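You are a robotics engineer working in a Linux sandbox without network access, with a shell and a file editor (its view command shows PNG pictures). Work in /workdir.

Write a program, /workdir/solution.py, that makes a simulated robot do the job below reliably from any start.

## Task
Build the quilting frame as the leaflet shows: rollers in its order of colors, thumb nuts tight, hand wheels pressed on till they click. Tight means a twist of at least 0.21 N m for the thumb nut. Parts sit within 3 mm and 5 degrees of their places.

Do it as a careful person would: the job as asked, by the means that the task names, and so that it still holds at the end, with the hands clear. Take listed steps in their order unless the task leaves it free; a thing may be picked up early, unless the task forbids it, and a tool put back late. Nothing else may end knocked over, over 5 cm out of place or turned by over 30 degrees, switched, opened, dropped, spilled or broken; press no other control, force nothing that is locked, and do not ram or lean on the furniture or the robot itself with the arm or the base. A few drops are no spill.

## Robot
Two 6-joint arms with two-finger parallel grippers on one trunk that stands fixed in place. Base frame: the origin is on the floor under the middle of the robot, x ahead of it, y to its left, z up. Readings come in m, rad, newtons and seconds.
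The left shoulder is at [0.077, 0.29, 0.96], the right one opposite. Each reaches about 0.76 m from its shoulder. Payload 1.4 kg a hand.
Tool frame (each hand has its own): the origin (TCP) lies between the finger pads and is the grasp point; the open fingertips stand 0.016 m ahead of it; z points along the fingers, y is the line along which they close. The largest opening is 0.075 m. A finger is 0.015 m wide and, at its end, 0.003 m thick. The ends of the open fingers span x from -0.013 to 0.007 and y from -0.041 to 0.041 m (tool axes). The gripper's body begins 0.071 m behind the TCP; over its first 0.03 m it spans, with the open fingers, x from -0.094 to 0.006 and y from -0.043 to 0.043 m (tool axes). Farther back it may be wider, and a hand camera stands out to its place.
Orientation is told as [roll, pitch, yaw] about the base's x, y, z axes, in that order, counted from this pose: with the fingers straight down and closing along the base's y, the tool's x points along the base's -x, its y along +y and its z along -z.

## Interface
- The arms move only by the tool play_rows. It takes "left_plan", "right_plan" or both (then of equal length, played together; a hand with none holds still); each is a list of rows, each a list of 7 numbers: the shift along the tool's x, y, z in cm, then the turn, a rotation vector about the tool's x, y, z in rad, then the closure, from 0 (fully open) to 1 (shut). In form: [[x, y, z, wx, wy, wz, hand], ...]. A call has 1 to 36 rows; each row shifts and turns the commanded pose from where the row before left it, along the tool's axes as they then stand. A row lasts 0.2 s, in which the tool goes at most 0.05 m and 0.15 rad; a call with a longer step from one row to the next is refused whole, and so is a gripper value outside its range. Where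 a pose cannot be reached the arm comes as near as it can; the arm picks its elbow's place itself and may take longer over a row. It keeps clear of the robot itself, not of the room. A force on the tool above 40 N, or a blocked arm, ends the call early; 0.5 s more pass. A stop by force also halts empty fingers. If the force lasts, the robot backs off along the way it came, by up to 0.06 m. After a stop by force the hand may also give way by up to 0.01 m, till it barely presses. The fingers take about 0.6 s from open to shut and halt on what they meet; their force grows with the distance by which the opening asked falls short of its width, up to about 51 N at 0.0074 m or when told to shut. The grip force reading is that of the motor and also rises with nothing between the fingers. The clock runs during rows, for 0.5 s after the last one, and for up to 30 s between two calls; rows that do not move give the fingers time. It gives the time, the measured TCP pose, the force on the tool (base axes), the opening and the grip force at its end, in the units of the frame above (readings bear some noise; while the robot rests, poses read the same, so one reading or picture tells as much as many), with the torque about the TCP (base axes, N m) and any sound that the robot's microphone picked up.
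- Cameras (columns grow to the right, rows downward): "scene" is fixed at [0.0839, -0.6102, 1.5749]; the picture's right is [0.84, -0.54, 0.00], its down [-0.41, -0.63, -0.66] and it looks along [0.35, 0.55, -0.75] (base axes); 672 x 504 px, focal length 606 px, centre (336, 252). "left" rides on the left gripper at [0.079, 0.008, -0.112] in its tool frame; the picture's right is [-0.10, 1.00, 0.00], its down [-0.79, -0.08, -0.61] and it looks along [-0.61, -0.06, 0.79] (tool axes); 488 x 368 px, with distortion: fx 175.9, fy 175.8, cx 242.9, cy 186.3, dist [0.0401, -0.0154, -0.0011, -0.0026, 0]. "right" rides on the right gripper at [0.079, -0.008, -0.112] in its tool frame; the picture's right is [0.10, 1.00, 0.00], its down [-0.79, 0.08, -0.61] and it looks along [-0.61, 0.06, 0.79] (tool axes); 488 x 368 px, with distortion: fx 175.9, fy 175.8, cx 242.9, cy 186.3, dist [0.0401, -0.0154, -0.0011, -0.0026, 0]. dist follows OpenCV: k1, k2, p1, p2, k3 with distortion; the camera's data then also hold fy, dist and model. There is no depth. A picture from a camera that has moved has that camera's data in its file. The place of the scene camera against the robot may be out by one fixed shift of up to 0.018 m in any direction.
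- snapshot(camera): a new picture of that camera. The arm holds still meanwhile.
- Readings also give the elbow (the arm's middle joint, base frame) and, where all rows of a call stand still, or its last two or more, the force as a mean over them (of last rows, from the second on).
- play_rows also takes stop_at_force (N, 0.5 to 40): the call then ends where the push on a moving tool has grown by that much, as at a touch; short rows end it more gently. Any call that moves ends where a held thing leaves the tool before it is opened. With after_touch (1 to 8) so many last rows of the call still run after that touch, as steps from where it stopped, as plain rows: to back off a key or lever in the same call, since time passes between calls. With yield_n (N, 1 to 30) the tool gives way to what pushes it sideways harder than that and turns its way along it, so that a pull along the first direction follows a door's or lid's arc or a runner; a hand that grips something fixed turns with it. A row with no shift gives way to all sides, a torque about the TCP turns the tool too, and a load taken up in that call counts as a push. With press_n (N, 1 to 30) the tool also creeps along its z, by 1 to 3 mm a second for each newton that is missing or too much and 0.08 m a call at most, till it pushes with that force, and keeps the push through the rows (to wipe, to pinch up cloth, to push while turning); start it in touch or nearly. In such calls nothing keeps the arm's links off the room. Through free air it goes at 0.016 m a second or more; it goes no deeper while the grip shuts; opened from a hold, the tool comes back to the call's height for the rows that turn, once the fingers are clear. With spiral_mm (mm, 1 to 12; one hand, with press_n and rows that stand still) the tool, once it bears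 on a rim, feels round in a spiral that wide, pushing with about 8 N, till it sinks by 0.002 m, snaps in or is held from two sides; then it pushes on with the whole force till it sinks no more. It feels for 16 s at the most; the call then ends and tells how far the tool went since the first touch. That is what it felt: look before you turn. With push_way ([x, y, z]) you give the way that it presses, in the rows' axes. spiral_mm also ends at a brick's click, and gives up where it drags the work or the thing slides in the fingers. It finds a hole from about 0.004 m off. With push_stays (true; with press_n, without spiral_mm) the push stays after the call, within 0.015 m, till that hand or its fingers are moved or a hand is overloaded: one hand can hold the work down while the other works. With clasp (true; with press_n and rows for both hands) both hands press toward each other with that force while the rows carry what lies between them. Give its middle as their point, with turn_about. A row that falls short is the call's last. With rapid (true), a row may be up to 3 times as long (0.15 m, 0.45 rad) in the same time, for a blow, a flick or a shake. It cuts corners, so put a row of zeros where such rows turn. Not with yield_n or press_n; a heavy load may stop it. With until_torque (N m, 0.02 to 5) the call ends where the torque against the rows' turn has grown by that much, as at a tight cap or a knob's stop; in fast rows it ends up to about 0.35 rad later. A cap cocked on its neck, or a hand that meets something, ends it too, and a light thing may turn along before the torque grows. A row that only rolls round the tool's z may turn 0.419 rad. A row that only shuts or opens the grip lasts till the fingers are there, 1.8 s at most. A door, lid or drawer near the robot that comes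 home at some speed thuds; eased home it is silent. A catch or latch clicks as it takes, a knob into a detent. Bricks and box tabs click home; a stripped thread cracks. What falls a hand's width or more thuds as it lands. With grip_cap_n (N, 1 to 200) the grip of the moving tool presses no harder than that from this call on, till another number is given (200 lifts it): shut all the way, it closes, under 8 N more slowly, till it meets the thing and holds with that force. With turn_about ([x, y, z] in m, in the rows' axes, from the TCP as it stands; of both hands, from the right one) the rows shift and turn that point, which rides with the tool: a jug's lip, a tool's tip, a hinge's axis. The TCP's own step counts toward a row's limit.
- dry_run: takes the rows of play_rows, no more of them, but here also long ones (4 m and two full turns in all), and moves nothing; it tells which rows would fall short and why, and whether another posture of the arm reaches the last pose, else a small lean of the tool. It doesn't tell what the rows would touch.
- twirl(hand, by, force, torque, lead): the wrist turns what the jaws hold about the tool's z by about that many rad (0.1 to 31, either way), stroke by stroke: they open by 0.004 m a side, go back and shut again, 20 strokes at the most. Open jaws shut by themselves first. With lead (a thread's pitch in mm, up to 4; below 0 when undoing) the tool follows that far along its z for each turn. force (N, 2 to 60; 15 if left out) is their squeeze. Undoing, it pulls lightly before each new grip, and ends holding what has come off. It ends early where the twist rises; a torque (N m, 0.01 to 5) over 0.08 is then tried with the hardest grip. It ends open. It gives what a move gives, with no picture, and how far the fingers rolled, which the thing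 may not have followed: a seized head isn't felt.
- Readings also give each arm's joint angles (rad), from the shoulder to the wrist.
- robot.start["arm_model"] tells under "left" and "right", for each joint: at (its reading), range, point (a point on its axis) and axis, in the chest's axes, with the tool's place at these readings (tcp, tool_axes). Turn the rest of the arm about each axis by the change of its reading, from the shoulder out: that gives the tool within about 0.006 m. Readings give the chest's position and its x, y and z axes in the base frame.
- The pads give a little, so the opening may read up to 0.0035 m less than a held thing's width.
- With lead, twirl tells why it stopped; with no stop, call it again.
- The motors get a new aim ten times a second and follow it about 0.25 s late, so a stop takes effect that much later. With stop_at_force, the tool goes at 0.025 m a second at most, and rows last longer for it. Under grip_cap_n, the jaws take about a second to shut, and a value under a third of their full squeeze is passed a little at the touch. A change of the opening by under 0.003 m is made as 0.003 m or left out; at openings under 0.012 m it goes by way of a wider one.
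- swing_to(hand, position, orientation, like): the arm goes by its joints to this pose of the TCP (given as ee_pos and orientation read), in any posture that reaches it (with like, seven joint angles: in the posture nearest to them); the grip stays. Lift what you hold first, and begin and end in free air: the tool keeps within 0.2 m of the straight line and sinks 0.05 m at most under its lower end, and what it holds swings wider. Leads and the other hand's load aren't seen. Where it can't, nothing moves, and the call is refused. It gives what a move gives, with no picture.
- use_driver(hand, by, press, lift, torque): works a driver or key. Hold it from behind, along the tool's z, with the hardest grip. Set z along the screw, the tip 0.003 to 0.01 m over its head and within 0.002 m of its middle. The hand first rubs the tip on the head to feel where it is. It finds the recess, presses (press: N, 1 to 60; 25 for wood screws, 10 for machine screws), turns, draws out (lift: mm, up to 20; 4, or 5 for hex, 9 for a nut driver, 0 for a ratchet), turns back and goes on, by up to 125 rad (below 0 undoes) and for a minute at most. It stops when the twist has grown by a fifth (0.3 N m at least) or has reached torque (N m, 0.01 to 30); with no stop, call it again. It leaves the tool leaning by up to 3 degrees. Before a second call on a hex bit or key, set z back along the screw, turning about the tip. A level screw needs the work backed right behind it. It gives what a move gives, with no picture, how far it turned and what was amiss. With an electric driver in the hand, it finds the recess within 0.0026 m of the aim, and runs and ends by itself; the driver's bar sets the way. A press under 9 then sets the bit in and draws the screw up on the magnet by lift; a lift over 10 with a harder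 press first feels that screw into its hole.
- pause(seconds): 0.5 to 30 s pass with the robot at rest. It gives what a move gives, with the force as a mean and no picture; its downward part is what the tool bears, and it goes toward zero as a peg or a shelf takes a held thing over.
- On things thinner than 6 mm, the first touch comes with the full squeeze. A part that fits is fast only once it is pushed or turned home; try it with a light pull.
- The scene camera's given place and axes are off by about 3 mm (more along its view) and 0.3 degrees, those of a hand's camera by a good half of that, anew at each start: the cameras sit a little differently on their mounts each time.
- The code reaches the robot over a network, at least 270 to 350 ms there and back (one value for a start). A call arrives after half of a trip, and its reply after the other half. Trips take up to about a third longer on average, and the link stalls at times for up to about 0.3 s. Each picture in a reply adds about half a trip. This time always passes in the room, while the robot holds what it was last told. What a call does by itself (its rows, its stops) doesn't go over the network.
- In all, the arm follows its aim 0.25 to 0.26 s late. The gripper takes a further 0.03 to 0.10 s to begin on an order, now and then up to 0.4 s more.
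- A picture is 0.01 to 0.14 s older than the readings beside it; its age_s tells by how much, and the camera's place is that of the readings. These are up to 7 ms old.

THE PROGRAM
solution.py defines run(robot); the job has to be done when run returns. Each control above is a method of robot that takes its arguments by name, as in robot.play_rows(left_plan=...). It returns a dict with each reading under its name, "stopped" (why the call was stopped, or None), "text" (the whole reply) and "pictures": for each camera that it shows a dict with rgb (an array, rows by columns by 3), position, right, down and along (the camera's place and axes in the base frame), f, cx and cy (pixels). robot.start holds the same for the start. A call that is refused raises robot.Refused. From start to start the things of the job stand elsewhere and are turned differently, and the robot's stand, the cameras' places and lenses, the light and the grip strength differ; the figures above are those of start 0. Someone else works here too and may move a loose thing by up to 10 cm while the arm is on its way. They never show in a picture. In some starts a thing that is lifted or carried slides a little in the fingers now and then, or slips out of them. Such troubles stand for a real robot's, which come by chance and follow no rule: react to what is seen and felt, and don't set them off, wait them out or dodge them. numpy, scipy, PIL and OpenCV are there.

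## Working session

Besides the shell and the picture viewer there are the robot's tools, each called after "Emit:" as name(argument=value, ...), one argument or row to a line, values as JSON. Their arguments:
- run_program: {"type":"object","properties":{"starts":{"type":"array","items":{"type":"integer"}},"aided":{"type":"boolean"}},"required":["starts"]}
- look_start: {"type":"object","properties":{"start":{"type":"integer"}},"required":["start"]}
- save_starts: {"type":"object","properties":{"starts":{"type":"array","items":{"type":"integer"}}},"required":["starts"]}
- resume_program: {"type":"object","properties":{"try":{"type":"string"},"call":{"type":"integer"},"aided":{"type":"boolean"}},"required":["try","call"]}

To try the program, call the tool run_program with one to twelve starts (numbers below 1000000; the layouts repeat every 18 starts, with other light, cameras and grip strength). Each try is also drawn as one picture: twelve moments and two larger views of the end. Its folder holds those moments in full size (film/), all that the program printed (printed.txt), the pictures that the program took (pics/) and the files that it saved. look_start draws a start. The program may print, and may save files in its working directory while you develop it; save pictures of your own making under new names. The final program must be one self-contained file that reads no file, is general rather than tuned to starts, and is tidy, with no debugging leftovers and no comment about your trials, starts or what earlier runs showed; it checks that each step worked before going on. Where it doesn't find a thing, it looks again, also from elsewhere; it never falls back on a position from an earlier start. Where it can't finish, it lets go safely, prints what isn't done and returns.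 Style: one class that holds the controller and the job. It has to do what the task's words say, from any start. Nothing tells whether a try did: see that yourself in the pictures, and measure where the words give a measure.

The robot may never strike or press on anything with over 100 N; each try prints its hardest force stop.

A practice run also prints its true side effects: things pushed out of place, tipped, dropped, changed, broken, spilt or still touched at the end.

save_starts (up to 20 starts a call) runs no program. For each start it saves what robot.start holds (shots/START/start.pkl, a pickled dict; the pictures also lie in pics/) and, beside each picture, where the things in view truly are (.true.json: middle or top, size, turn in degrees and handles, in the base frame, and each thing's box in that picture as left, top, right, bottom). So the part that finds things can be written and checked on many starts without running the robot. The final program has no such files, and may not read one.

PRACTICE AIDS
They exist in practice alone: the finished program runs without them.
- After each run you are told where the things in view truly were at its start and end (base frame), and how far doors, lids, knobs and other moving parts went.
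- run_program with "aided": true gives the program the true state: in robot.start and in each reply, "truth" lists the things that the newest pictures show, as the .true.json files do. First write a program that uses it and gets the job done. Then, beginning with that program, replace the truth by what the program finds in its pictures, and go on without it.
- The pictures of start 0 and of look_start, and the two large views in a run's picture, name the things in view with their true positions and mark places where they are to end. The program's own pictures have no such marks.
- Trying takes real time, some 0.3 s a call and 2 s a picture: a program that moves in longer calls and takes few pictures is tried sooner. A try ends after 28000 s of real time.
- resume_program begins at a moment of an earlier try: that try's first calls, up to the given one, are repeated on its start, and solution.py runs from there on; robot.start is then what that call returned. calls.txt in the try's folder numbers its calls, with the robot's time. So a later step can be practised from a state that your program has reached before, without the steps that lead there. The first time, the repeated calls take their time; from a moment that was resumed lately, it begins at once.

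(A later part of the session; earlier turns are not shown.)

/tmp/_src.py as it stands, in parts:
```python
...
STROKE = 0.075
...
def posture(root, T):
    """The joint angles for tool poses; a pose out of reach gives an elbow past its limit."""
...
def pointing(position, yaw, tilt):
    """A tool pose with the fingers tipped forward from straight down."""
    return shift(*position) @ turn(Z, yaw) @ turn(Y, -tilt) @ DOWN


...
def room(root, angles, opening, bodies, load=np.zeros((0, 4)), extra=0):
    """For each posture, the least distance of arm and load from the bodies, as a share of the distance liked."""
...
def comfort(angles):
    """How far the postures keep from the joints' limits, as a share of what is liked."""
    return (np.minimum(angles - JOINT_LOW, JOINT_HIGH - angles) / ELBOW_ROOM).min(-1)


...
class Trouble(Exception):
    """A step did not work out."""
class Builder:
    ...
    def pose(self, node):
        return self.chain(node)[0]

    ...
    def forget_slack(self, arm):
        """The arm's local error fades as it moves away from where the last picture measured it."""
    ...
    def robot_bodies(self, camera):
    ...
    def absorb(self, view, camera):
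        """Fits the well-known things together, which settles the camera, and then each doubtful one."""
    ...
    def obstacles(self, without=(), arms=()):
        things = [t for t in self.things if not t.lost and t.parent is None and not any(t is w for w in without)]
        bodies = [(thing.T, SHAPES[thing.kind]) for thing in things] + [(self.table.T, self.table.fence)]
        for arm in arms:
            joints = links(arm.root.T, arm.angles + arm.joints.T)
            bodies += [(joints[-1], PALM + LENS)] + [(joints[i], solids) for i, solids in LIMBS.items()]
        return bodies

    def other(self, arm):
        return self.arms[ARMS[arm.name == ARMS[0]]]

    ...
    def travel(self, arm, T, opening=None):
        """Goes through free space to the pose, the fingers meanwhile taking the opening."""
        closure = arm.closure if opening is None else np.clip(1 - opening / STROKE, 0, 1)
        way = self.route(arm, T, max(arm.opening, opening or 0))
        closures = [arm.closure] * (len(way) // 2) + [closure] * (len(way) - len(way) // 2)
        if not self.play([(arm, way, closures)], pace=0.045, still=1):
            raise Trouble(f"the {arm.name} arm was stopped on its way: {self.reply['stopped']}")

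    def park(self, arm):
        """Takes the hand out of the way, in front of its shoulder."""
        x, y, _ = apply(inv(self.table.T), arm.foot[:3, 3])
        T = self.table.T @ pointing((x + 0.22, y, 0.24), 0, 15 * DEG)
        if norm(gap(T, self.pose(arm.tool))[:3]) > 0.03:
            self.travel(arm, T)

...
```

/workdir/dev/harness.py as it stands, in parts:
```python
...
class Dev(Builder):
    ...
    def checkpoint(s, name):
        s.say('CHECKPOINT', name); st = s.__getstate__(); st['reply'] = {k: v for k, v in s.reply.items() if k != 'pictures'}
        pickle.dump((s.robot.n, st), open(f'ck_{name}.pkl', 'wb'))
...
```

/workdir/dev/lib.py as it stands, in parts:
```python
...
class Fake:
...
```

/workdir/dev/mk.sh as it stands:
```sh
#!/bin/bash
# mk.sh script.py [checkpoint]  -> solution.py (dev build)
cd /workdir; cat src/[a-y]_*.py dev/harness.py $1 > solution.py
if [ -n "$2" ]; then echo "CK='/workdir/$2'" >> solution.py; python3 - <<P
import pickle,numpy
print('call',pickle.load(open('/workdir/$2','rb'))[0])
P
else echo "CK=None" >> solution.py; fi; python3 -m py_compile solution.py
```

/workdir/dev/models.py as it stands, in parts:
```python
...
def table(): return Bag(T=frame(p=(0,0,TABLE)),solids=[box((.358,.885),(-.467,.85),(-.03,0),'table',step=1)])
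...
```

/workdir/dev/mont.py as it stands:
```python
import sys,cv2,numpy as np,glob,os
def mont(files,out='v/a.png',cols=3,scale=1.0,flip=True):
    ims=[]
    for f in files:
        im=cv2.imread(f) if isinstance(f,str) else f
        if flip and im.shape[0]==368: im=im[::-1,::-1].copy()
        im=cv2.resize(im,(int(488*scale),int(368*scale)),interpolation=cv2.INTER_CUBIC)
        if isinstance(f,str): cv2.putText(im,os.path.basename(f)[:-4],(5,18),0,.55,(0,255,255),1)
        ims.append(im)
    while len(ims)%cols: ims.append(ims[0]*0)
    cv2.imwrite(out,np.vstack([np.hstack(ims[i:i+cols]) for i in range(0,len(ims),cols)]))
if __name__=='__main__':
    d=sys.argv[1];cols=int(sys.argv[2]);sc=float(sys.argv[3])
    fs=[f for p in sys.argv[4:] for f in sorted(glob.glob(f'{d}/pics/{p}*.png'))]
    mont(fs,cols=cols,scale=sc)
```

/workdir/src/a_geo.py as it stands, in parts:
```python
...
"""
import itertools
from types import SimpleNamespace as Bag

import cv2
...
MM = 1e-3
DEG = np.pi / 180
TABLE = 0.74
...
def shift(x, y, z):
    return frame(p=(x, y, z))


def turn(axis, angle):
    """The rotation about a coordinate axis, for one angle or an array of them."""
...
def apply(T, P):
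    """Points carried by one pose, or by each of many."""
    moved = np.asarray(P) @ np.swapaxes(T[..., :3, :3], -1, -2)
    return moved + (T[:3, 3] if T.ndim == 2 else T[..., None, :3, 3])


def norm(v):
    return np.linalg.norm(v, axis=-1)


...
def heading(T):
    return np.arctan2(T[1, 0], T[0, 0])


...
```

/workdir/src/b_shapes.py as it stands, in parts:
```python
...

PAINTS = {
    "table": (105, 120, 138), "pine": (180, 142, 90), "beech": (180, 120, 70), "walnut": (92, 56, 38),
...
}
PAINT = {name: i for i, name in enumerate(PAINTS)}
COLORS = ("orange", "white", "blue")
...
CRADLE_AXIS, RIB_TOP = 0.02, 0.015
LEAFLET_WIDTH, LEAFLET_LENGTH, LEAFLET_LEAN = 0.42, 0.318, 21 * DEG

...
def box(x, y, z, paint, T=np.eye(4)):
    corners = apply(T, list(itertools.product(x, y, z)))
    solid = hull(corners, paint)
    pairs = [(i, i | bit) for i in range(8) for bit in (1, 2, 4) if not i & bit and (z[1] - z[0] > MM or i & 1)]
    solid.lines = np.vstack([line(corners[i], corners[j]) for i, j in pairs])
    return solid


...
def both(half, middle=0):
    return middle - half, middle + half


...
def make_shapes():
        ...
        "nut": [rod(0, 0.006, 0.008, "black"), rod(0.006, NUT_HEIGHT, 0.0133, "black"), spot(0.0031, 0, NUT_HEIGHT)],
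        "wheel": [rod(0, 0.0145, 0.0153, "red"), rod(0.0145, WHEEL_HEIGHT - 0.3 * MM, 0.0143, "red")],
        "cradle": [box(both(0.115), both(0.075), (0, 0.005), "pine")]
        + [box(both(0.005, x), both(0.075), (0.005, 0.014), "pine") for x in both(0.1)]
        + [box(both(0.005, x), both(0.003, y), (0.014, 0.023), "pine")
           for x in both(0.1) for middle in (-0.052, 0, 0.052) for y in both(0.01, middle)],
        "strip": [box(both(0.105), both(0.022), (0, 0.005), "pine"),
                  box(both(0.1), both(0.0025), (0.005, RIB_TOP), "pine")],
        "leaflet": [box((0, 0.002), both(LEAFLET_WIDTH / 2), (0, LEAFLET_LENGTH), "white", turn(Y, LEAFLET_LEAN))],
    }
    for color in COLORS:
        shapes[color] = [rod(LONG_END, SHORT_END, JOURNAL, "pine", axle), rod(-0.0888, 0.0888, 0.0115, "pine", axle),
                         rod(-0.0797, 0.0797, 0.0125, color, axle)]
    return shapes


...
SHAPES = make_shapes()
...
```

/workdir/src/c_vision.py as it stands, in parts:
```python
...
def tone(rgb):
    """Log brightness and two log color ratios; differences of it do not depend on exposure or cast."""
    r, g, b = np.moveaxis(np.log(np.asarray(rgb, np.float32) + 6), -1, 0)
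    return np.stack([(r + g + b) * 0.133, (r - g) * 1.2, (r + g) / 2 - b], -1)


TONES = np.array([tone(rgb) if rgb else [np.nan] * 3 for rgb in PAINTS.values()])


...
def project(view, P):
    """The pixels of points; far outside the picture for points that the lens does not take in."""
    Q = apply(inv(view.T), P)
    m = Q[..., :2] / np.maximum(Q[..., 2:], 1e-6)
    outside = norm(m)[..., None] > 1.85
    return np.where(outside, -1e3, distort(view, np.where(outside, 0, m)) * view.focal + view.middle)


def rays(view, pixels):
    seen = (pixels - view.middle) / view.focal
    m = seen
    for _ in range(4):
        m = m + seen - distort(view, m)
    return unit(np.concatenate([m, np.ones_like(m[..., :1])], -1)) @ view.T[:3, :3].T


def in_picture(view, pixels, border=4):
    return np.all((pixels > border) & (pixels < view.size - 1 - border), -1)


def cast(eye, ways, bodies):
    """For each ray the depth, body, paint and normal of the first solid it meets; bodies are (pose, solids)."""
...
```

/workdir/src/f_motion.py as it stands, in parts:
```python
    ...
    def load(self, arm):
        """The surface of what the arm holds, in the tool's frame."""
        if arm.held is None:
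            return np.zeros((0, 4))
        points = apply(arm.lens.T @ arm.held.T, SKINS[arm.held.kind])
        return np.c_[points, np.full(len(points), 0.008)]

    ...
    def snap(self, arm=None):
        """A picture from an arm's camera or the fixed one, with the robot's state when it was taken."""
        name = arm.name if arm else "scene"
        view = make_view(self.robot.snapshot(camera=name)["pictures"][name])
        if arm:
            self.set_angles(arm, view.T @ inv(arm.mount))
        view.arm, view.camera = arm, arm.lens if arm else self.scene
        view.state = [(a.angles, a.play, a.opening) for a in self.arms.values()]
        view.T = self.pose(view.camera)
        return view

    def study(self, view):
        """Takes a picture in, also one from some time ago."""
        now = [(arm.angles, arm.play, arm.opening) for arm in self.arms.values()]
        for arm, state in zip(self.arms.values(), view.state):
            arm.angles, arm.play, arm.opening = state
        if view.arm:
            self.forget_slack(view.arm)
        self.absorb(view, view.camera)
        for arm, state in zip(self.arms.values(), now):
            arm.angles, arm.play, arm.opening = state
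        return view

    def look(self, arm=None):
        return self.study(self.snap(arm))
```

```bash
cd /workdir; python3 - <<'E'
s=open('src/b_shapes.py').read()
a=s.index('PAINTS = {');b=s.index('PAINT = {name')
s=s[:a]+'''# The tone of each paint against the table's, and how widely it scatters.
PAINTS = {
    "table": ((0, 0, 0), (0.12, 0.03, 0.035)),
    "pine": ((0.01, 0.32, 0.58), (0.13, 0.04, 0.06)),
    "beech": ((-0.1, 0.475, 0.69), (0.17, 0.05, 0.09)),
    "walnut": ((-0.24, 0.44, 0.48), (0.11, 0.06, 0.09)),
    "tape": ((-0.04, 0.33, 1.5), (0.12, 0.06, 0.3)),
    "zinc": ((-0.05, 0.15, 0.25), (0.08, 0.05, 0.07)),
    "black": ((-0.37, 0.11, 0.13), (0.1, 0.05, 0.07)),
    "red": ((-0.27, 1.2, 0.68), (0.12, 0.22, 0.15)),
    "orange": ((-0.28, 1.15, 2.0), (0.16, 0.22, 0.45)),
    "white": ((0.14, 0.15, 0.24), (0.09, 0.03, 0.045)),
    "blue": ((-0.26, -0.53, -0.6), (0.14, 0.14, 0.14)),
    "hole": ((-0.7, 0.55, 0.6), (0.15, 0.15, 0.25)),
    "steel": None, "unknown": None, "robot": None,
}
'''+s[b:]
s=s.replace('0.42, 0.318, 21 * DEG','0.42, 0.304, 30 * DEG')
s=s.replace('''"leaflet": [box((0, 0.002), both(LEAFLET_WIDTH / 2), (0, LEAFLET_LENGTH), "white", turn(Y, LEAFLET_LEAN))],''',
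'''"leaflet": [box((0, 0.001), both(LEAFLET_WIDTH / 2), (0.003, LEAFLET_LENGTH), "white", turn(Y, LEAFLET_LEAN))],''')
open('src/b_shapes.py','w').write(s)
s=open('src/c_vision.py').read()
s=s.replace('''TONES = np.array([tone(rgb) if rgb else [np.nan] * 3 for rgb in PAINTS.values()])
''','''TONES, SCATTER = np.array([paint or np.full((2, 3), np.nan) for paint in PAINTS.values()], np.float32).swapaxes(0, 1)
''')
s+='''def plane_pixels(view, T, xs, ys):
    """The pixels of a grid in the xy plane of T."""
    grid = np.stack([*np.meshgrid(xs, ys, indexing="ij"), np.zeros((len(xs), len(ys)))], -1)
    return project(view, apply(T, grid)).astype(np.float32)


def paint_shares(view):
    """For each paint, how much each pixel looks like it; the bluest wide patch before the robot is the table."""
    pixels = plane_pixels(view, shift(0, 0, TABLE), np.arange(0.1, 0.9, 0.008), np.arange(-0.8, 0.8, 0.008))
    columns, rows = pixels[in_picture(view, pixels)].astype(int).T
    tones = view.tone[rows, columns][view.cover[rows, columns] <= TABLE + MM]
    warmth, levels = tones[:, 1] + tones[:, 2], np.arange(-0.45, 0.25, 0.01)
    counts = (np.abs(warmth - levels[:, None]) < 0.03).sum(1)
    if counts.max() < 20:
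        return np.zeros((len(PAINTS),) + view.cover.shape, np.float32)
    level = levels[np.argmax(counts > 0.3 * counts.max())] + 0.03
    relative = view.tone - np.median(tones[np.abs(warmth - level) < 0.06], 0)
    fits = np.nan_to_num([(1 + np.sum(((relative - mean) / sigma) ** 2, -1) / 6) ** -4
                          for mean, sigma in zip(TONES, SCATTER)])
    return fits / (fits.sum(0) + 0.02)


def plan_view(views, paint, planes, xs, ys):
    """A map of how much the paint shows in all of the planes at once, and how well each cell is seen."""
    total, weights = np.zeros((2, len(xs), len(ys)), np.float32)
    for view in views:
        share, weight = 1, 1 / norm(view.T[:3, 3] - apply(planes[0], (xs.mean(), ys.mean(), 0))) * view.focal[0] / 500
        for T in planes:
            pixels = plane_pixels(view, T, xs, ys)
            cover = cv2.remap(view.cover, pixels, None, cv2.INTER_NEAREST, borderValue=9)
            weight = weight * (cover <= T[2, 3] + MM / 4 + T[2, 0] * xs[:, None] + T[2, 1] * ys)
            share = np.minimum(share, cv2.remap(view.shares[PAINT[paint]], pixels, None, cv2.INTER_LINEAR))
        total, weights = total + weight * share, weights + weight
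    return (total / (weights + 1e-6)).astype(np.float32), weights


def stencil(corners, cell):
    """A kernel that gives the mean inside the corners' outline less the mean of a band around it."""
    half = int(np.abs(corners[:, :2]).max() / cell) + 6
    inside = np.zeros((2 * half + 1,) * 2, np.uint8)
    polygon = cv2.convexHull(np.rint((corners[:, 1::-1] / cell + half) * 16).astype(np.int32))
    cv2.fillConvexPoly(inside, polygon, 1, shift=4)
    band = cv2.dilate(inside, cv2.getStructuringElement(cv2.MORPH_ELLIPSE, (9, 9))) - inside
    return (inside / inside.sum() - 0.7 * band / band.sum()).astype(np.float32)


'''
open('src/c_vision.py','w').write(s)
E
cat > src/g_finding.py <<'E'

    # ------------------------------------------------------------ finding things

    def prepare(self, view, things=True):
        """Notes for each pixel the height of the nearest known body, and which paint it shows."""
        with self.as_in(view):
            view.T = self.pose(view.camera)
            known = [(self.pose(t), SHAPES[t.kind]) for t in self.things if things and not t.lost]
            bodies = known + self.robot_bodies(view.camera)
        grid = np.stack(np.meshgrid(*(np.arange(1.5, n, 4) for n in view.size)), -1)
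        ways = rays(view, grid.reshape(-1, 2))
        depth, body, _, _ = cast(view.T[:3, 3], ways, bodies)
        height = np.where(body >= len(known), 9, np.where(body < 0, 0, view.T[2, 3] + depth * ways[:, 2]))
        height = height.reshape(grid.shape[:2]).astype(np.float32)
        view.cover = cv2.dilate(cv2.resize(height, view.size.tolist(), interpolation=cv2.INTER_NEAREST), np.ones((3, 3)))
        if view.shares is None:
            view.shares = paint_shares(view)

    def find_table(self, views):
        """The table's frame lies on its top, square to the edge that faces the robot, and over the robot's middle."""
        xs, ys = np.arange(-0.1, 1, 0.004), np.arange(-1, 1, 0.004)
        for view in views:
            self.prepare(view)
        share, _ = plan_view(views, "table", [shift(0, 0, TABLE)], xs, ys)
        rows, columns = np.nonzero(cv2.morphologyEx(np.uint8(share > 0.5), cv2.MORPH_OPEN, np.ones((5, 5))))
        if len(rows) < 1500:
            raise Trouble("the table is not in view")
        edges = []
        for angle in np.arange(-75, 75, 0.5) * DEG:
            ahead, aside = turn(Z, -angle)[:2, :2] @ (xs[rows], ys[columns])
            near = np.percentile(ahead, 0.3)
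            edges.append(((near > 0.15) * len(np.unique(np.rint(aside[ahead < near + 0.008] / 0.01))), angle, near))
        longest = max(edges)[0]
        angle, near = np.median([edge[1:] for edge in edges if edge[0] >= 0.95 * longest], 0)
        T = turn(Z, angle) @ shift(0, 0, TABLE)
        self.table = Bag(T=T, near=near, solid=box((near, near + 0.5), both(1), (-0.03, 0), "table", T),
                         fence=[box((-0.4, near), (0.44, 1), (-0.5, 0.32), "unknown")])
E
python3 - <<'E'
s=open('/workdir/src/f_motion.py').read()
a=s.index('    def study(self, view)');b=s.index('    def look(self')
s=s[:a]+'''    @contextmanager
    def as_in(self, view):
        """For a while, the arms count as standing where they stood when the picture was taken."""
        def swap(states):
            before = [(arm.angles, arm.play, arm.opening) for arm in self.arms.values()]
            for arm, state in zip(self.arms.values(), states):
                arm.angles, arm.play, arm.opening = state
            return before

        now = swap(view.state)
        try:
            yield
        finally:
            swap(now)

    def study(self, view):
        with self.as_in(view):
            if view.arm:
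                self.forget_slack(view.arm)
            self.absorb(view, view.camera)
        return view

'''+s[b:]
s=s.replace("view.T = self.pose(view.camera)\n        return view","view.T, view.shares = self.pose(view.camera), None\n        return view")
open('/workdir/src/f_motion.py','w').write(s)
s=open('/workdir/src/a_geo.py').read()
s=s.replace("import itertools\n","import itertools\nfrom contextlib import contextmanager\n")
open('/workdir/src/a_geo.py','w').write(s)
E
cat >> dev/lib.py <<'E'
Fake.snapshot=lambda s,camera:s.start
def tiles(ims,cols):
    while len(ims)%cols: ims.append(ims[0]*0)
    return np.vstack([np.hstack(ims[i:i+cols]) for i in range(0,len(ims),cols)])
E
cat > dev/t7.py <<'E'
from lib import *
ims=[]
for st in range(18):
    b=Builder(Fake(pickle.load(open(f'shots/{st}/start.pkl','rb'))));t0=time.time();V=[b.snap()]
    b.find_table(V);print(st,'%.1f %.3f'%(heading(b.table.T)/DEG,b.table.near),'%.1fs'%(time.time()-t0),end=' | ')
    m,w=plan_view(V,'table',[shift(0,0,TABLE)],np.arange(-.1,1,.006),np.arange(-.9,.9,.006))
    ims.append(np.uint8(np.stack([m*255,m*255,np.where(w>0,m*255,90)],-1))[::-1,::-1])
cv2.imwrite('v/a.png',tiles(ims,6))
E
python3 dev/t7.py
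```

```text
0 0.0 0.357 0.3s | 1 0.0 0.364 0.3s | 2 -1.3 0.360 0.3s | 3 -0.5 0.356 0.3s | 4 -0.8 0.360 0.3s | 5 -0.8 0.355 0.3s | 6 -0.8 0.348 0.3s | 7 -0.5 0.364 0.3s | 8 -1.0 0.352 0.3s | 9 -1.0 0.356 0.3s | 10 0.8 0.356 0.2s | 11 -44.0 0.346 0.3s | 12 -0.8 0.357 0.3s | 13 -0.8 0.364 0.3s | 14 -0.8 0.362 0.3s | 15 -0.8 0.363 0.3s | 16 -0.2 0.355 0.3s | 17 -0.8 0.344 0.3s | 
```

View /workdir/v/a.png

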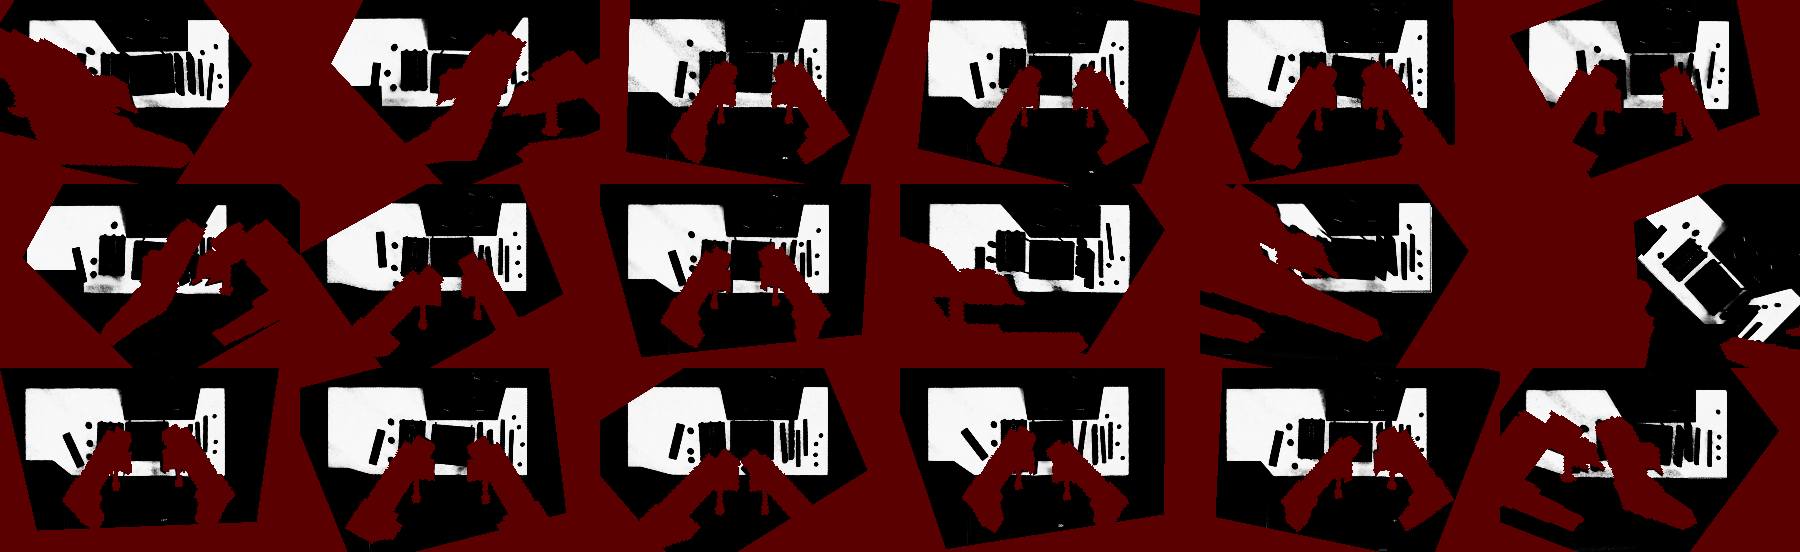

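```bash
cd /workdir; cat >> src/g_finding.py <<'E'

    def view_of(self, point, yaw=None, distance=0.3):
        """A picture of a place from above, by the free hand that gets there best; without a yaw, from any side."""
        yaw = self.rng.uniform(-1, 1) if yaw is None else yaw
        offers = []
        for arm in self.arms.values():
            swing = np.arctan2(*(point - arm.foot[:3, 3])[1::-1])
            options = list(itertools.product(np.arange(-60, 61, 15) * DEG, np.arange(0, 50, 10) * DEG))
            poses = np.array([pointing(point, swing + a, tilt) @ shift(0.28 * distance - 0.079, 0, 0.112 - 0.96 * distance)
                              for a, tilt in options])
            angles = posture(arm.root.T, poses)
            free = room(arm.root.T, angles, STROKE, self.obstacles(), self.load(arm), extra=0.02)
            merit = np.minimum(np.minimum(comfort(angles), free), 1) - 0.2 * (arm.held is not None)
            offers += [(m - 0.3 * tilt - 0.2 * abs(a - yaw) - 0.3 * norm(point - arm.foot[:3, 3]), arm, T)
                       for m, (a, tilt), T in zip(merit, options, poses) if m > 0.5]
        if not offers:
            return self.snap()
        _, arm, T = max(offers, key=lambda offer: offer[0])
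        self.park(self.other(arm))
        self.travel(arm, T, None if arm.held else STROKE)
        return self.snap(arm)

    def sweep(self, yaws):
        """Pictures all along the table."""
        views = [self.view_of(apply(self.table.T, (self.table.near + 0.19, y, 0)), yaw)
                 for y, yaw in zip(np.linspace(-0.38, 0.42, len(yaws)), yaws)]
        return views + [self.snap()]
E
cat > dev/x2.py <<'E'
def script(b):
    V=[b.snap()];b.find_table(V)
    b.table.fence.append(box((b.table.near+.32,1),both(.3,-.075),(0,.3),'unknown'))
    V+=b.sweep(np.array([-20,15,-20,20,-15,10])*DEG)
    b.table.fence.pop()
    for v in V: v.rgb=v.rgb.astype(np.uint8);v.tone=None;v.shares=None;v.cover=None
    b.V=V;b.checkpoint('sweep')
E
dev/mk.sh dev/x2.py
```

```text
(no output)
```

Emit:
run_program(
  starts=[11],
  aided=true,
)

```text
start 11: the program ran to its end; ended at 27 s after 15 calls; force stops 0; side effects: none; picture: runs/009_start11/film.png
truly, at the start (base frame, m): frame base middle [0.379, -0.393, 0.792], turned -138.0 degrees; side cheek middle [0.269, -0.525, 0.767], turned -136.0 degrees; cap rail middle [0.157, -0.585, 0.747], turned -132.0 degrees; side cheek middle [0.197, -0.536, 0.767], turned -143.0 degrees; cap rail middle [0.088, -0.604, 0.747], turned -135.0 degrees; orange roller middle [0.504, -0.259, 0.76], turned -137.0 degrees; white roller middle [0.58, -0.187, 0.76], turned -137.0 degrees; blue roller middle [0.542, -0.223, 0.76], turned -137.0 degrees; washer middle [0.606, 0.021, 0.756], turned -42.0 degrees; washer middle [0.726, -0.088, 0.756], turned -42.0 degrees; hand wheel middle [0.572, -0.079, 0.749], turned -73.0 degrees; hand wheel middle [0.751, -0.231, 0.749], turned -11.0 degrees; hand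 wheel middle [0.706, -0.29, 0.749], turned -73.0 degrees; thumb nut middle [0.024, -0.612, 0.748], turned -22.0 degrees; thumb nut middle [0.049, -0.667, 0.748], turned -42.0 degrees; thumb nut middle [0.262, -0.706, 0.748], turned -41.0 degrees
truly, at the end (base frame, m): frame base middle [0.379, -0.393, 0.792], turned -138.0 degrees; side cheek middle [0.269, -0.525, 0.767], turned -136.0 degrees; side cheek middle [0.197, -0.536, 0.767], turned -143.0 degrees; cap rail middle [0.088, -0.604, 0.747], turned -135.0 degrees; orange roller middle [0.504, -0.259, 0.76], turned -137.0 degrees; white roller middle [0.58, -0.187, 0.76], turned -137.0 degrees; blue roller middle [0.542, -0.223, 0.76], turned -137.0 degrees; washer middle [0.606, 0.021, 0.756], turned -42.0 degrees; washer middle [0.646, -0.015, 0.756], turned -42.0 degrees; washer middle [0.686, -0.052, 0.756], turned -42.0 degrees; washer middle [0.726, -0.088, 0.756], turned -42.0 degrees; hand wheel middle [0.572, -0.079, 0.749], turned -73.0 degrees; hand wheel middle [0.751, -0.231, 0.749], turned -11.0 degrees; hand wheel middle [0.706, -0.29, 0.749], turned -73.0 degrees; thumb nut middle [0.024, -0.612, 0.748], turned -22.0 degrees; thumb nut middle [0.049, -0.667, 0.748], turned -42.0 degrees
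```

```bash
cd /workdir; cat runs/009_start11/log.txt; python3 dev/mont.py runs/009_start11 4 0.9 001 003 004 005 006 007 008 009 01
```

```text
[15 t=26 w=18] CHECKPOINT sweep
```

View /workdir/v/a.png

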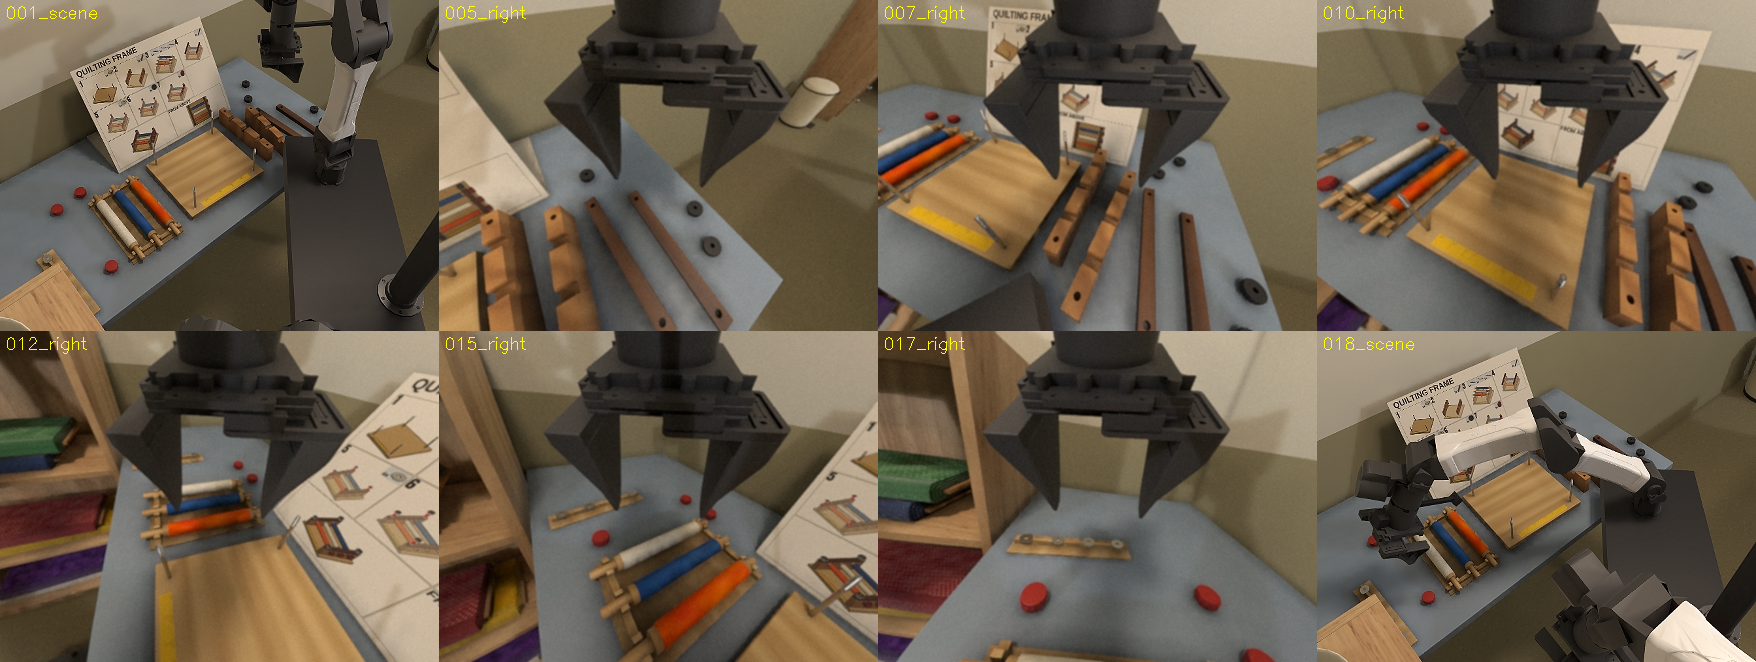

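Emit:
run_program(
  starts=[18,19,24,27,28,30,35],
  aided=true,
)

```text
start 18: the program ran to its end; ended at 35 s after 16 calls; force stops 0; side effects: none; picture: runs/010_start18/film.png
truly, at the start (base frame, m): frame base middle [0.548, -0.017, 0.792], turned -86.0 degrees; side cheek middle [0.537, -0.19, 0.767], turned -87.0 degrees; cap rail middle [0.533, -0.309, 0.747], turned -87.0 degrees; side cheek middle [0.545, -0.259, 0.767], turned -86.0 degrees; cap rail middle [0.507, -0.365, 0.747], turned -95.0 degrees; orange roller middle [0.551, 0.154, 0.76], turned -89.0 degrees; white roller middle [0.551, 0.258, 0.76], turned -89.0 degrees; blue roller middle [0.551, 0.206, 0.76], turned -89.0 degrees; washer middle [0.492, 0.433, 0.756], turned -6.0 degrees; washer middle [0.546, 0.427, 0.756], turned -6.0 degrees; washer middle [0.6, 0.421, 0.756], turned -6.0 degrees; washer middle [0.653, 0.415, 0.756], turned -6.0 degrees; hand wheel middle [0.418, 0.333, 0.749], turned 0.0 degrees; hand wheel middle [0.572, 0.337, 0.749], turned 7.0 degrees; hand wheel middle [0.691, 0.352, 0.749], turned 23.0 degrees; thumb nut middle [0.481, -0.429, 0.748], turned -30.0 degrees
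truly, at the end (base frame, m): frame base middle [0.548, -0.017, 0.792], turned -86.0 degrees; side cheek middle [0.537, -0.19, 0.767], turned -87.0 degrees; cap rail middle [0.533, -0.309, 0.747], turned -87.0 degrees; side cheek middle [0.545, -0.259, 0.767], turned -86.0 degrees; cap rail middle [0.507, -0.365, 0.747], turned -95.0 degrees; orange roller middle [0.551, 0.154, 0.76], turned -89.0 degrees; white roller middle [0.551, 0.258, 0.76], turned -89.0 degrees; blue roller middle [0.551, 0.206, 0.76], turned -89.0 degrees; washer middle [0.492, 0.433, 0.756], turned -6.0 degrees; washer middle [0.546, 0.427, 0.756], turned -6.0 degrees; washer middle [0.6, 0.421, 0.756], turned -6.0 degrees; washer middle [0.653, 0.415, 0.756], turned -6.0 degrees; hand wheel middle [0.418, 0.333, 0.749], turned 0.0 degrees; hand wheel middle [0.572, 0.337, 0.749], turned 7.0 degrees; hand wheel middle [0.691, 0.352, 0.749], turned 23.0 degrees; thumb nut middle [0.481, -0.429, 0.748], turned -30.0 degrees

start 19: the program ran to its end; ended at 34 s after 16 calls; force stops 0; side effects: none; picture: runs/010_start19/film.png
truly, at the start (base frame, m): frame base middle [0.542, -0.01, 0.792], turned -93.0 degrees; side cheek middle [0.496, -0.189, 0.767], turned -89.0 degrees; cap rail middle [0.538, -0.312, 0.747], turned -87.0 degrees; side cheek middle [0.56, -0.253, 0.767], turned -86.0 degrees; cap rail middle [0.593, -0.366, 0.747], turned -86.0 degrees; orange roller middle [0.563, 0.167, 0.76], turned -90.0 degrees; white roller middle [0.563, 0.271, 0.76], turned -90.0 degrees; blue roller middle [0.563, 0.219, 0.76], turned -90.0 degrees; washer middle [0.431, 0.463, 0.756], turned -6.0 degrees; washer middle [0.484, 0.457, 0.756], turned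 -6.0 degrees; washer middle [0.538, 0.451, 0.756], turned -6.0 degrees; washer middle [0.592, 0.445, 0.756], turned -6.0 degrees; hand wheel middle [0.467, 0.345, 0.749], turned -3.0 degrees; hand wheel middle [0.552, 0.38, 0.749], turned 14.0 degrees; hand wheel middle [0.705, 0.339, 0.749], turned 6.0 degrees; thumb nut middle [0.428, -0.396, 0.748], turned -2.0 degrees
truly, at the end (base frame, m): frame base middle [0.542, -0.01, 0.792], turned -93.0 degrees; side cheek middle [0.496, -0.189, 0.767], turned -89.0 degrees; cap rail middle [0.538, -0.312, 0.747], turned -87.0 degrees; side cheek middle [0.56, -0.253, 0.767], turned -86.0 degrees; cap rail middle [0.593, -0.366, 0.747], turned -86.0 degrees; orange roller middle [0.563, 0.167, 0.76], turned -90.0 degrees; white roller middle [0.563, 0.271, 0.76], turned -90.0 degrees; blue roller middle [0.563, 0.219, 0.76], turned -90.0 degrees; washer middle [0.431, 0.463, 0.756], turned -6.0 degrees; washer middle [0.484, 0.457, 0.756], turned -6.0 degrees; washer middle [0.538, 0.451, 0.756], turned -6.0 degrees; washer middle [0.592, 0.445, 0.756], turned -6.0 degrees; hand wheel middle [0.467, 0.345, 0.749], turned -3.0 degrees; hand wheel middle [0.552, 0.38, 0.749], turned 14.0 degrees; hand wheel middle [0.705, 0.339, 0.749], turned 6.0 degrees; thumb nut middle [0.428, -0.396, 0.748], turned -2.0 degrees

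start 24: the program ran to its end; ended at 35 s after 16 calls; force stops 0; side effects: none; picture: runs/010_start24/film.png
truly, at the start (base frame, m): frame base middle [0.539, -0.027, 0.792], turned -95.0 degrees; side cheek middle [0.51, -0.189, 0.767], turned -89.0 degrees; cap rail middle [0.573, -0.314, 0.747], turned -90.0 degrees; side cheek middle [0.509, -0.252, 0.767], turned -82.0 degrees; cap rail middle [0.576, -0.355, 0.747], turned -91.0 degrees; orange roller middle [0.573, 0.173, 0.76], turned -92.0 degrees; white roller middle [0.577, 0.277, 0.76], turned -92.0 degrees; blue roller middle [0.575, 0.225, 0.76], turned -92.0 degrees; washer middle [0.446, 0.404, 0.756], turned 12.0 degrees; washer middle [0.498, 0.416, 0.756], turned 12.0 degrees; washer middle [0.551, 0.428, 0.756], turned 12.0 degrees; washer middle [0.604, 0.439, 0.756], turned 12.0 degrees; hand wheel middle [0.465, 0.34, 0.749], turned -3.0 degrees; hand wheel middle [0.545, 0.336, 0.749], turned -3.0 degrees; hand wheel middle [0.759, 0.214, 0.749], turned 10.0 degrees; thumb nut middle [0.42, -0.359, 0.748], turned 23.0 degrees
truly, at the end (base frame, m): frame base middle [0.539, -0.027, 0.792], turned -95.0 degrees; side cheek middle [0.51, -0.189, 0.767], turned -89.0 degrees; cap rail middle [0.573, -0.314, 0.747], turned -90.0 degrees; side cheek middle [0.509, -0.252, 0.767], turned -82.0 degrees; cap rail middle [0.576, -0.355, 0.747], turned -91.0 degrees; orange roller middle [0.573, 0.173, 0.76], turned -92.0 degrees; white roller middle [0.577, 0.277, 0.76], turned -92.0 degrees; blue roller middle [0.575, 0.225, 0.76], turned -92.0 degrees; washer middle [0.446, 0.404, 0.756], turned 12.0 degrees; washer middle [0.498, 0.416, 0.756], turned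 12.0 degrees; washer middle [0.551, 0.428, 0.756], turned 12.0 degrees; washer middle [0.604, 0.439, 0.756], turned 12.0 degrees; hand wheel middle [0.465, 0.34, 0.749], turned -3.0 degrees; hand wheel middle [0.545, 0.336, 0.749], turned -3.0 degrees; hand wheel middle [0.759, 0.214, 0.749], turned 10.0 degrees; thumb nut middle [0.42, -0.359, 0.748], turned 23.0 degrees

start 27: the program ran to its end; ended at 35 s after 16 calls; force stops 0; side effects: none; picture: runs/010_start27/film.png
truly, at the start (base frame, m): frame base middle [0.543, -0.015, 0.792], turned -91.0 degrees; side cheek middle [0.553, -0.203, 0.767], turned -93.0 degrees; cap rail middle [0.553, -0.307, 0.747], turned -89.0 degrees; side cheek middle [0.485, -0.251, 0.767], turned -91.0 degrees; cap rail middle [0.659, -0.36, 0.747], turned -83.0 degrees; orange roller middle [0.593, 0.179, 0.76], turned -90.0 degrees; white roller middle [0.593, 0.283, 0.76], turned -90.0 degrees; blue roller middle [0.593, 0.231, 0.76], turned -90.0 degrees; washer middle [0.436, 0.425, 0.756], turned -1.0 degrees; washer middle [0.49, 0.425, 0.756], turned -1.0 degrees; washer middle [0.544, 0.424, 0.756], turned -1.0 degrees; washer middle [0.598, 0.423, 0.756], turned -1.0 degrees; hand wheel middle [0.441, 0.323, 0.749], turned 8.0 degrees; hand wheel middle [0.545, 0.348, 0.749], turned 8.0 degrees; hand wheel middle [0.635, 0.339, 0.749], turned 3.0 degrees; thumb nut middle [0.413, -0.402, 0.748], turned -12.0 degrees
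truly, at the end (base frame, m): frame base middle [0.543, -0.015, 0.792], turned -91.0 degrees; side cheek middle [0.553, -0.203, 0.767], turned -93.0 degrees; cap rail middle [0.553, -0.307, 0.747], turned -89.0 degrees; side cheek middle [0.485, -0.251, 0.767], turned -91.0 degrees; cap rail middle [0.659, -0.36, 0.747], turned -83.0 degrees; orange roller middle [0.593, 0.179, 0.76], turned -90.0 degrees; white roller middle [0.593, 0.283, 0.76], turned -90.0 degrees; blue roller middle [0.593, 0.231, 0.76], turned -90.0 degrees; washer middle [0.436, 0.425, 0.756], turned -1.0 degrees; washer middle [0.49, 0.425, 0.756], turned -1.0 degrees; washer middle [0.544, 0.424, 0.756], turned -1.0 degrees; washer middle [0.598, 0.423, 0.756], turned -1.0 degrees; hand wheel middle [0.441, 0.323, 0.749], turned 8.0 degrees; hand wheel middle [0.545, 0.348, 0.749], turned 8.0 degrees; hand wheel middle [0.635, 0.339, 0.749], turned 3.0 degrees; thumb nut middle [0.413, -0.402, 0.748], turned -12.0 degrees

start 28: the program ran to its end; ended at 35 s after 16 calls; force stops 0; side effects: none; picture: runs/010_start28/film.png
truly, at the start (base frame, m): frame base middle [0.54, -0.018, 0.792], turned -93.0 degrees; side cheek middle [0.529, -0.201, 0.767], turned -94.0 degrees; cap rail middle [0.529, -0.321, 0.747], turned -89.0 degrees; side cheek middle [0.555, -0.257, 0.767], turned -85.0 degrees; cap rail middle [0.579, -0.37, 0.747], turned -91.0 degrees; orange roller middle [0.549, 0.166, 0.76], turned -86.0 degrees; white roller middle [0.541, 0.27, 0.76], turned -86.0 degrees; blue roller middle [0.545, 0.218, 0.76], turned -86.0 degrees; washer middle [0.526, 0.415, 0.756], turned 0.0 degrees; washer middle [0.58, 0.415, 0.756], turned 0.0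 degrees; washer middle [0.634, 0.415, 0.756], turned 0.0 degrees; washer middle [0.688, 0.416, 0.756], turned 0.0 degrees; hand wheel middle [0.431, 0.375, 0.749], turned -16.0 degrees; hand wheel middle [0.519, 0.349, 0.749], turned 23.0 degrees; hand wheel middle [0.722, 0.333, 0.749], turned 35.0 degrees; thumb nut middle [0.429, -0.419, 0.748], turned 18.0 degrees
truly, at the end (base frame, m): frame base middle [0.54, -0.018, 0.792], turned -93.0 degrees; side cheek middle [0.529, -0.201, 0.767], turned -94.0 degrees; cap rail middle [0.529, -0.321, 0.747], turned -89.0 degrees; side cheek middle [0.555, -0.257, 0.767], turned -85.0 degrees; cap rail middle [0.579, -0.37, 0.747], turned -91.0 degrees; orange roller middle [0.549, 0.166, 0.76], turned -86.0 degrees; white roller middle [0.541, 0.27, 0.76], turned -86.0 degrees; blue roller middle [0.545, 0.218, 0.76], turned -86.0 degrees; washer middle [0.526, 0.415, 0.756], turned 0.0 degrees; washer middle [0.58, 0.415, 0.756], turned 0.0 degrees; washer middle [0.634, 0.415, 0.756], turned 0.0 degrees; washer middle [0.688, 0.416, 0.756], turned 0.0 degrees; hand wheel middle [0.431, 0.375, 0.749], turned -16.0 degrees; hand wheel middle [0.519, 0.349, 0.749], turned 23.0 degrees; hand wheel middle [0.722, 0.333, 0.749], turned 35.0 degrees; thumb nut middle [0.429, -0.419, 0.748], turned 18.0 degrees

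start 30: the program ran to its end; ended at 35 s after 16 calls; force stops 0; side effects: none; picture: runs/010_start30/film.png
truly, at the start (base frame, m): frame base middle [0.56, 0.002, 0.792], turned -89.0 degrees; side cheek middle [0.501, -0.181, 0.767], turned -82.0 degrees; cap rail middle [0.569, -0.305, 0.747], turned -88.0 degrees; side cheek middle [0.533, -0.244, 0.767], turned -94.0 degrees; cap rail middle [0.606, -0.349, 0.747], turned -91.0 degrees; orange roller middle [0.55, 0.175, 0.76], turned -93.0 degrees; white roller middle [0.555, 0.279, 0.76], turned -93.0 degrees; blue roller middle [0.552, 0.227, 0.76], turned -93.0 degrees; washer middle [0.439, 0.413, 0.756], turned 25.0 degrees; washer middle [0.488, 0.436, 0.756], turned 25.0 degrees; washer middle [0.537, 0.458, 0.756], turned 25.0 degrees; washer middle [0.586, 0.481, 0.756], turned 25.0 degrees; hand wheel middle [0.467, 0.347, 0.749], turned -1.0 degrees; hand wheel middle [0.55, 0.346, 0.749], turned -21.0 degrees; hand wheel middle [0.657, 0.352, 0.749], turned 8.0 degrees; thumb nut middle [0.448, -0.363, 0.748], turned -36.0 degrees
truly, at the end (base frame, m): frame base middle [0.56, 0.002, 0.792], turned -89.0 degrees; side cheek middle [0.501, -0.181, 0.767], turned -82.0 degrees; cap rail middle [0.569, -0.305, 0.747], turned -88.0 degrees; side cheek middle [0.533, -0.244, 0.767], turned -94.0 degrees; cap rail middle [0.606, -0.349, 0.747], turned -91.0 degrees; orange roller middle [0.55, 0.175, 0.76], turned -93.0 degrees; white roller middle [0.555, 0.279, 0.76], turned -93.0 degrees; blue roller middle [0.552, 0.227, 0.76], turned -93.0 degrees; washer middle [0.439, 0.413, 0.756], turned 25.0 degrees; washer middle [0.488, 0.436, 0.756], turned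 25.0 degrees; washer middle [0.537, 0.458, 0.756], turned 25.0 degrees; washer middle [0.586, 0.481, 0.756], turned 25.0 degrees; hand wheel middle [0.467, 0.347, 0.749], turned -1.0 degrees; hand wheel middle [0.55, 0.346, 0.749], turned -21.0 degrees; hand wheel middle [0.657, 0.352, 0.749], turned 8.0 degrees; thumb nut middle [0.448, -0.363, 0.748], turned -36.0 degrees

start 35: the program ran to its end; ended at 34 s after 16 calls; force stops 0; side effects: none; picture: runs/010_start35/film.png
truly, at the start (base frame, m): frame base middle [0.551, -0.014, 0.792], turned -94.0 degrees; side cheek middle [0.529, -0.198, 0.767], turned -95.0 degrees; cap rail middle [0.539, -0.298, 0.747], turned -93.0 degrees; side cheek middle [0.56, -0.252, 0.767], turned -89.0 degrees; cap rail middle [0.527, -0.372, 0.747], turned -91.0 degrees; orange roller middle [0.575, 0.17, 0.76], turned -88.0 degrees; white roller middle [0.572, 0.274, 0.76], turned -88.0 degrees; blue roller middle [0.573, 0.222, 0.76], turned -88.0 degrees; washer middle [0.41, 0.436, 0.756], turned -1.0 degrees; washer middle [0.464, 0.435, 0.756], turned -1.0 degrees; washer middle [0.518, 0.434, 0.756], turned -1.0 degrees; washer middle [0.572, 0.433, 0.756], turned -1.0 degrees; hand wheel middle [0.411, 0.314, 0.749], turned 24.0 degrees; hand wheel middle [0.525, 0.337, 0.749], turned -15.0 degrees; hand wheel middle [0.646, 0.374, 0.749], turned -14.0 degrees; thumb nut middle [0.47, -0.425, 0.748], turned 5.0 degrees
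truly, at the end (base frame, m): frame base middle [0.551, -0.014, 0.792], turned -94.0 degrees; side cheek middle [0.529, -0.198, 0.767], turned -95.0 degrees; cap rail middle [0.539, -0.298, 0.747], turned -93.0 degrees; side cheek middle [0.56, -0.252, 0.767], turned -89.0 degrees; cap rail middle [0.527, -0.372, 0.747], turned -91.0 degrees; orange roller middle [0.575, 0.17, 0.76], turned -88.0 degrees; white roller middle [0.572, 0.274, 0.76], turned -88.0 degrees; blue roller middle [0.573, 0.222, 0.76], turned -88.0 degrees; washer middle [0.41, 0.436, 0.756], turned -1.0 degrees; washer middle [0.464, 0.435, 0.756], turned -1.0 degrees; washer middle [0.518, 0.434, 0.756], turned -1.0 degrees; washer middle [0.572, 0.433, 0.756], turned -1.0 degrees; hand wheel middle [0.411, 0.314, 0.749], turned 24.0 degrees; hand wheel middle [0.525, 0.337, 0.749], turned -15.0 degrees; hand wheel middle [0.646, 0.374, 0.749], turned -14.0 degrees; thumb nut middle [0.47, -0.425, 0.748], turned 5.0 degrees
```

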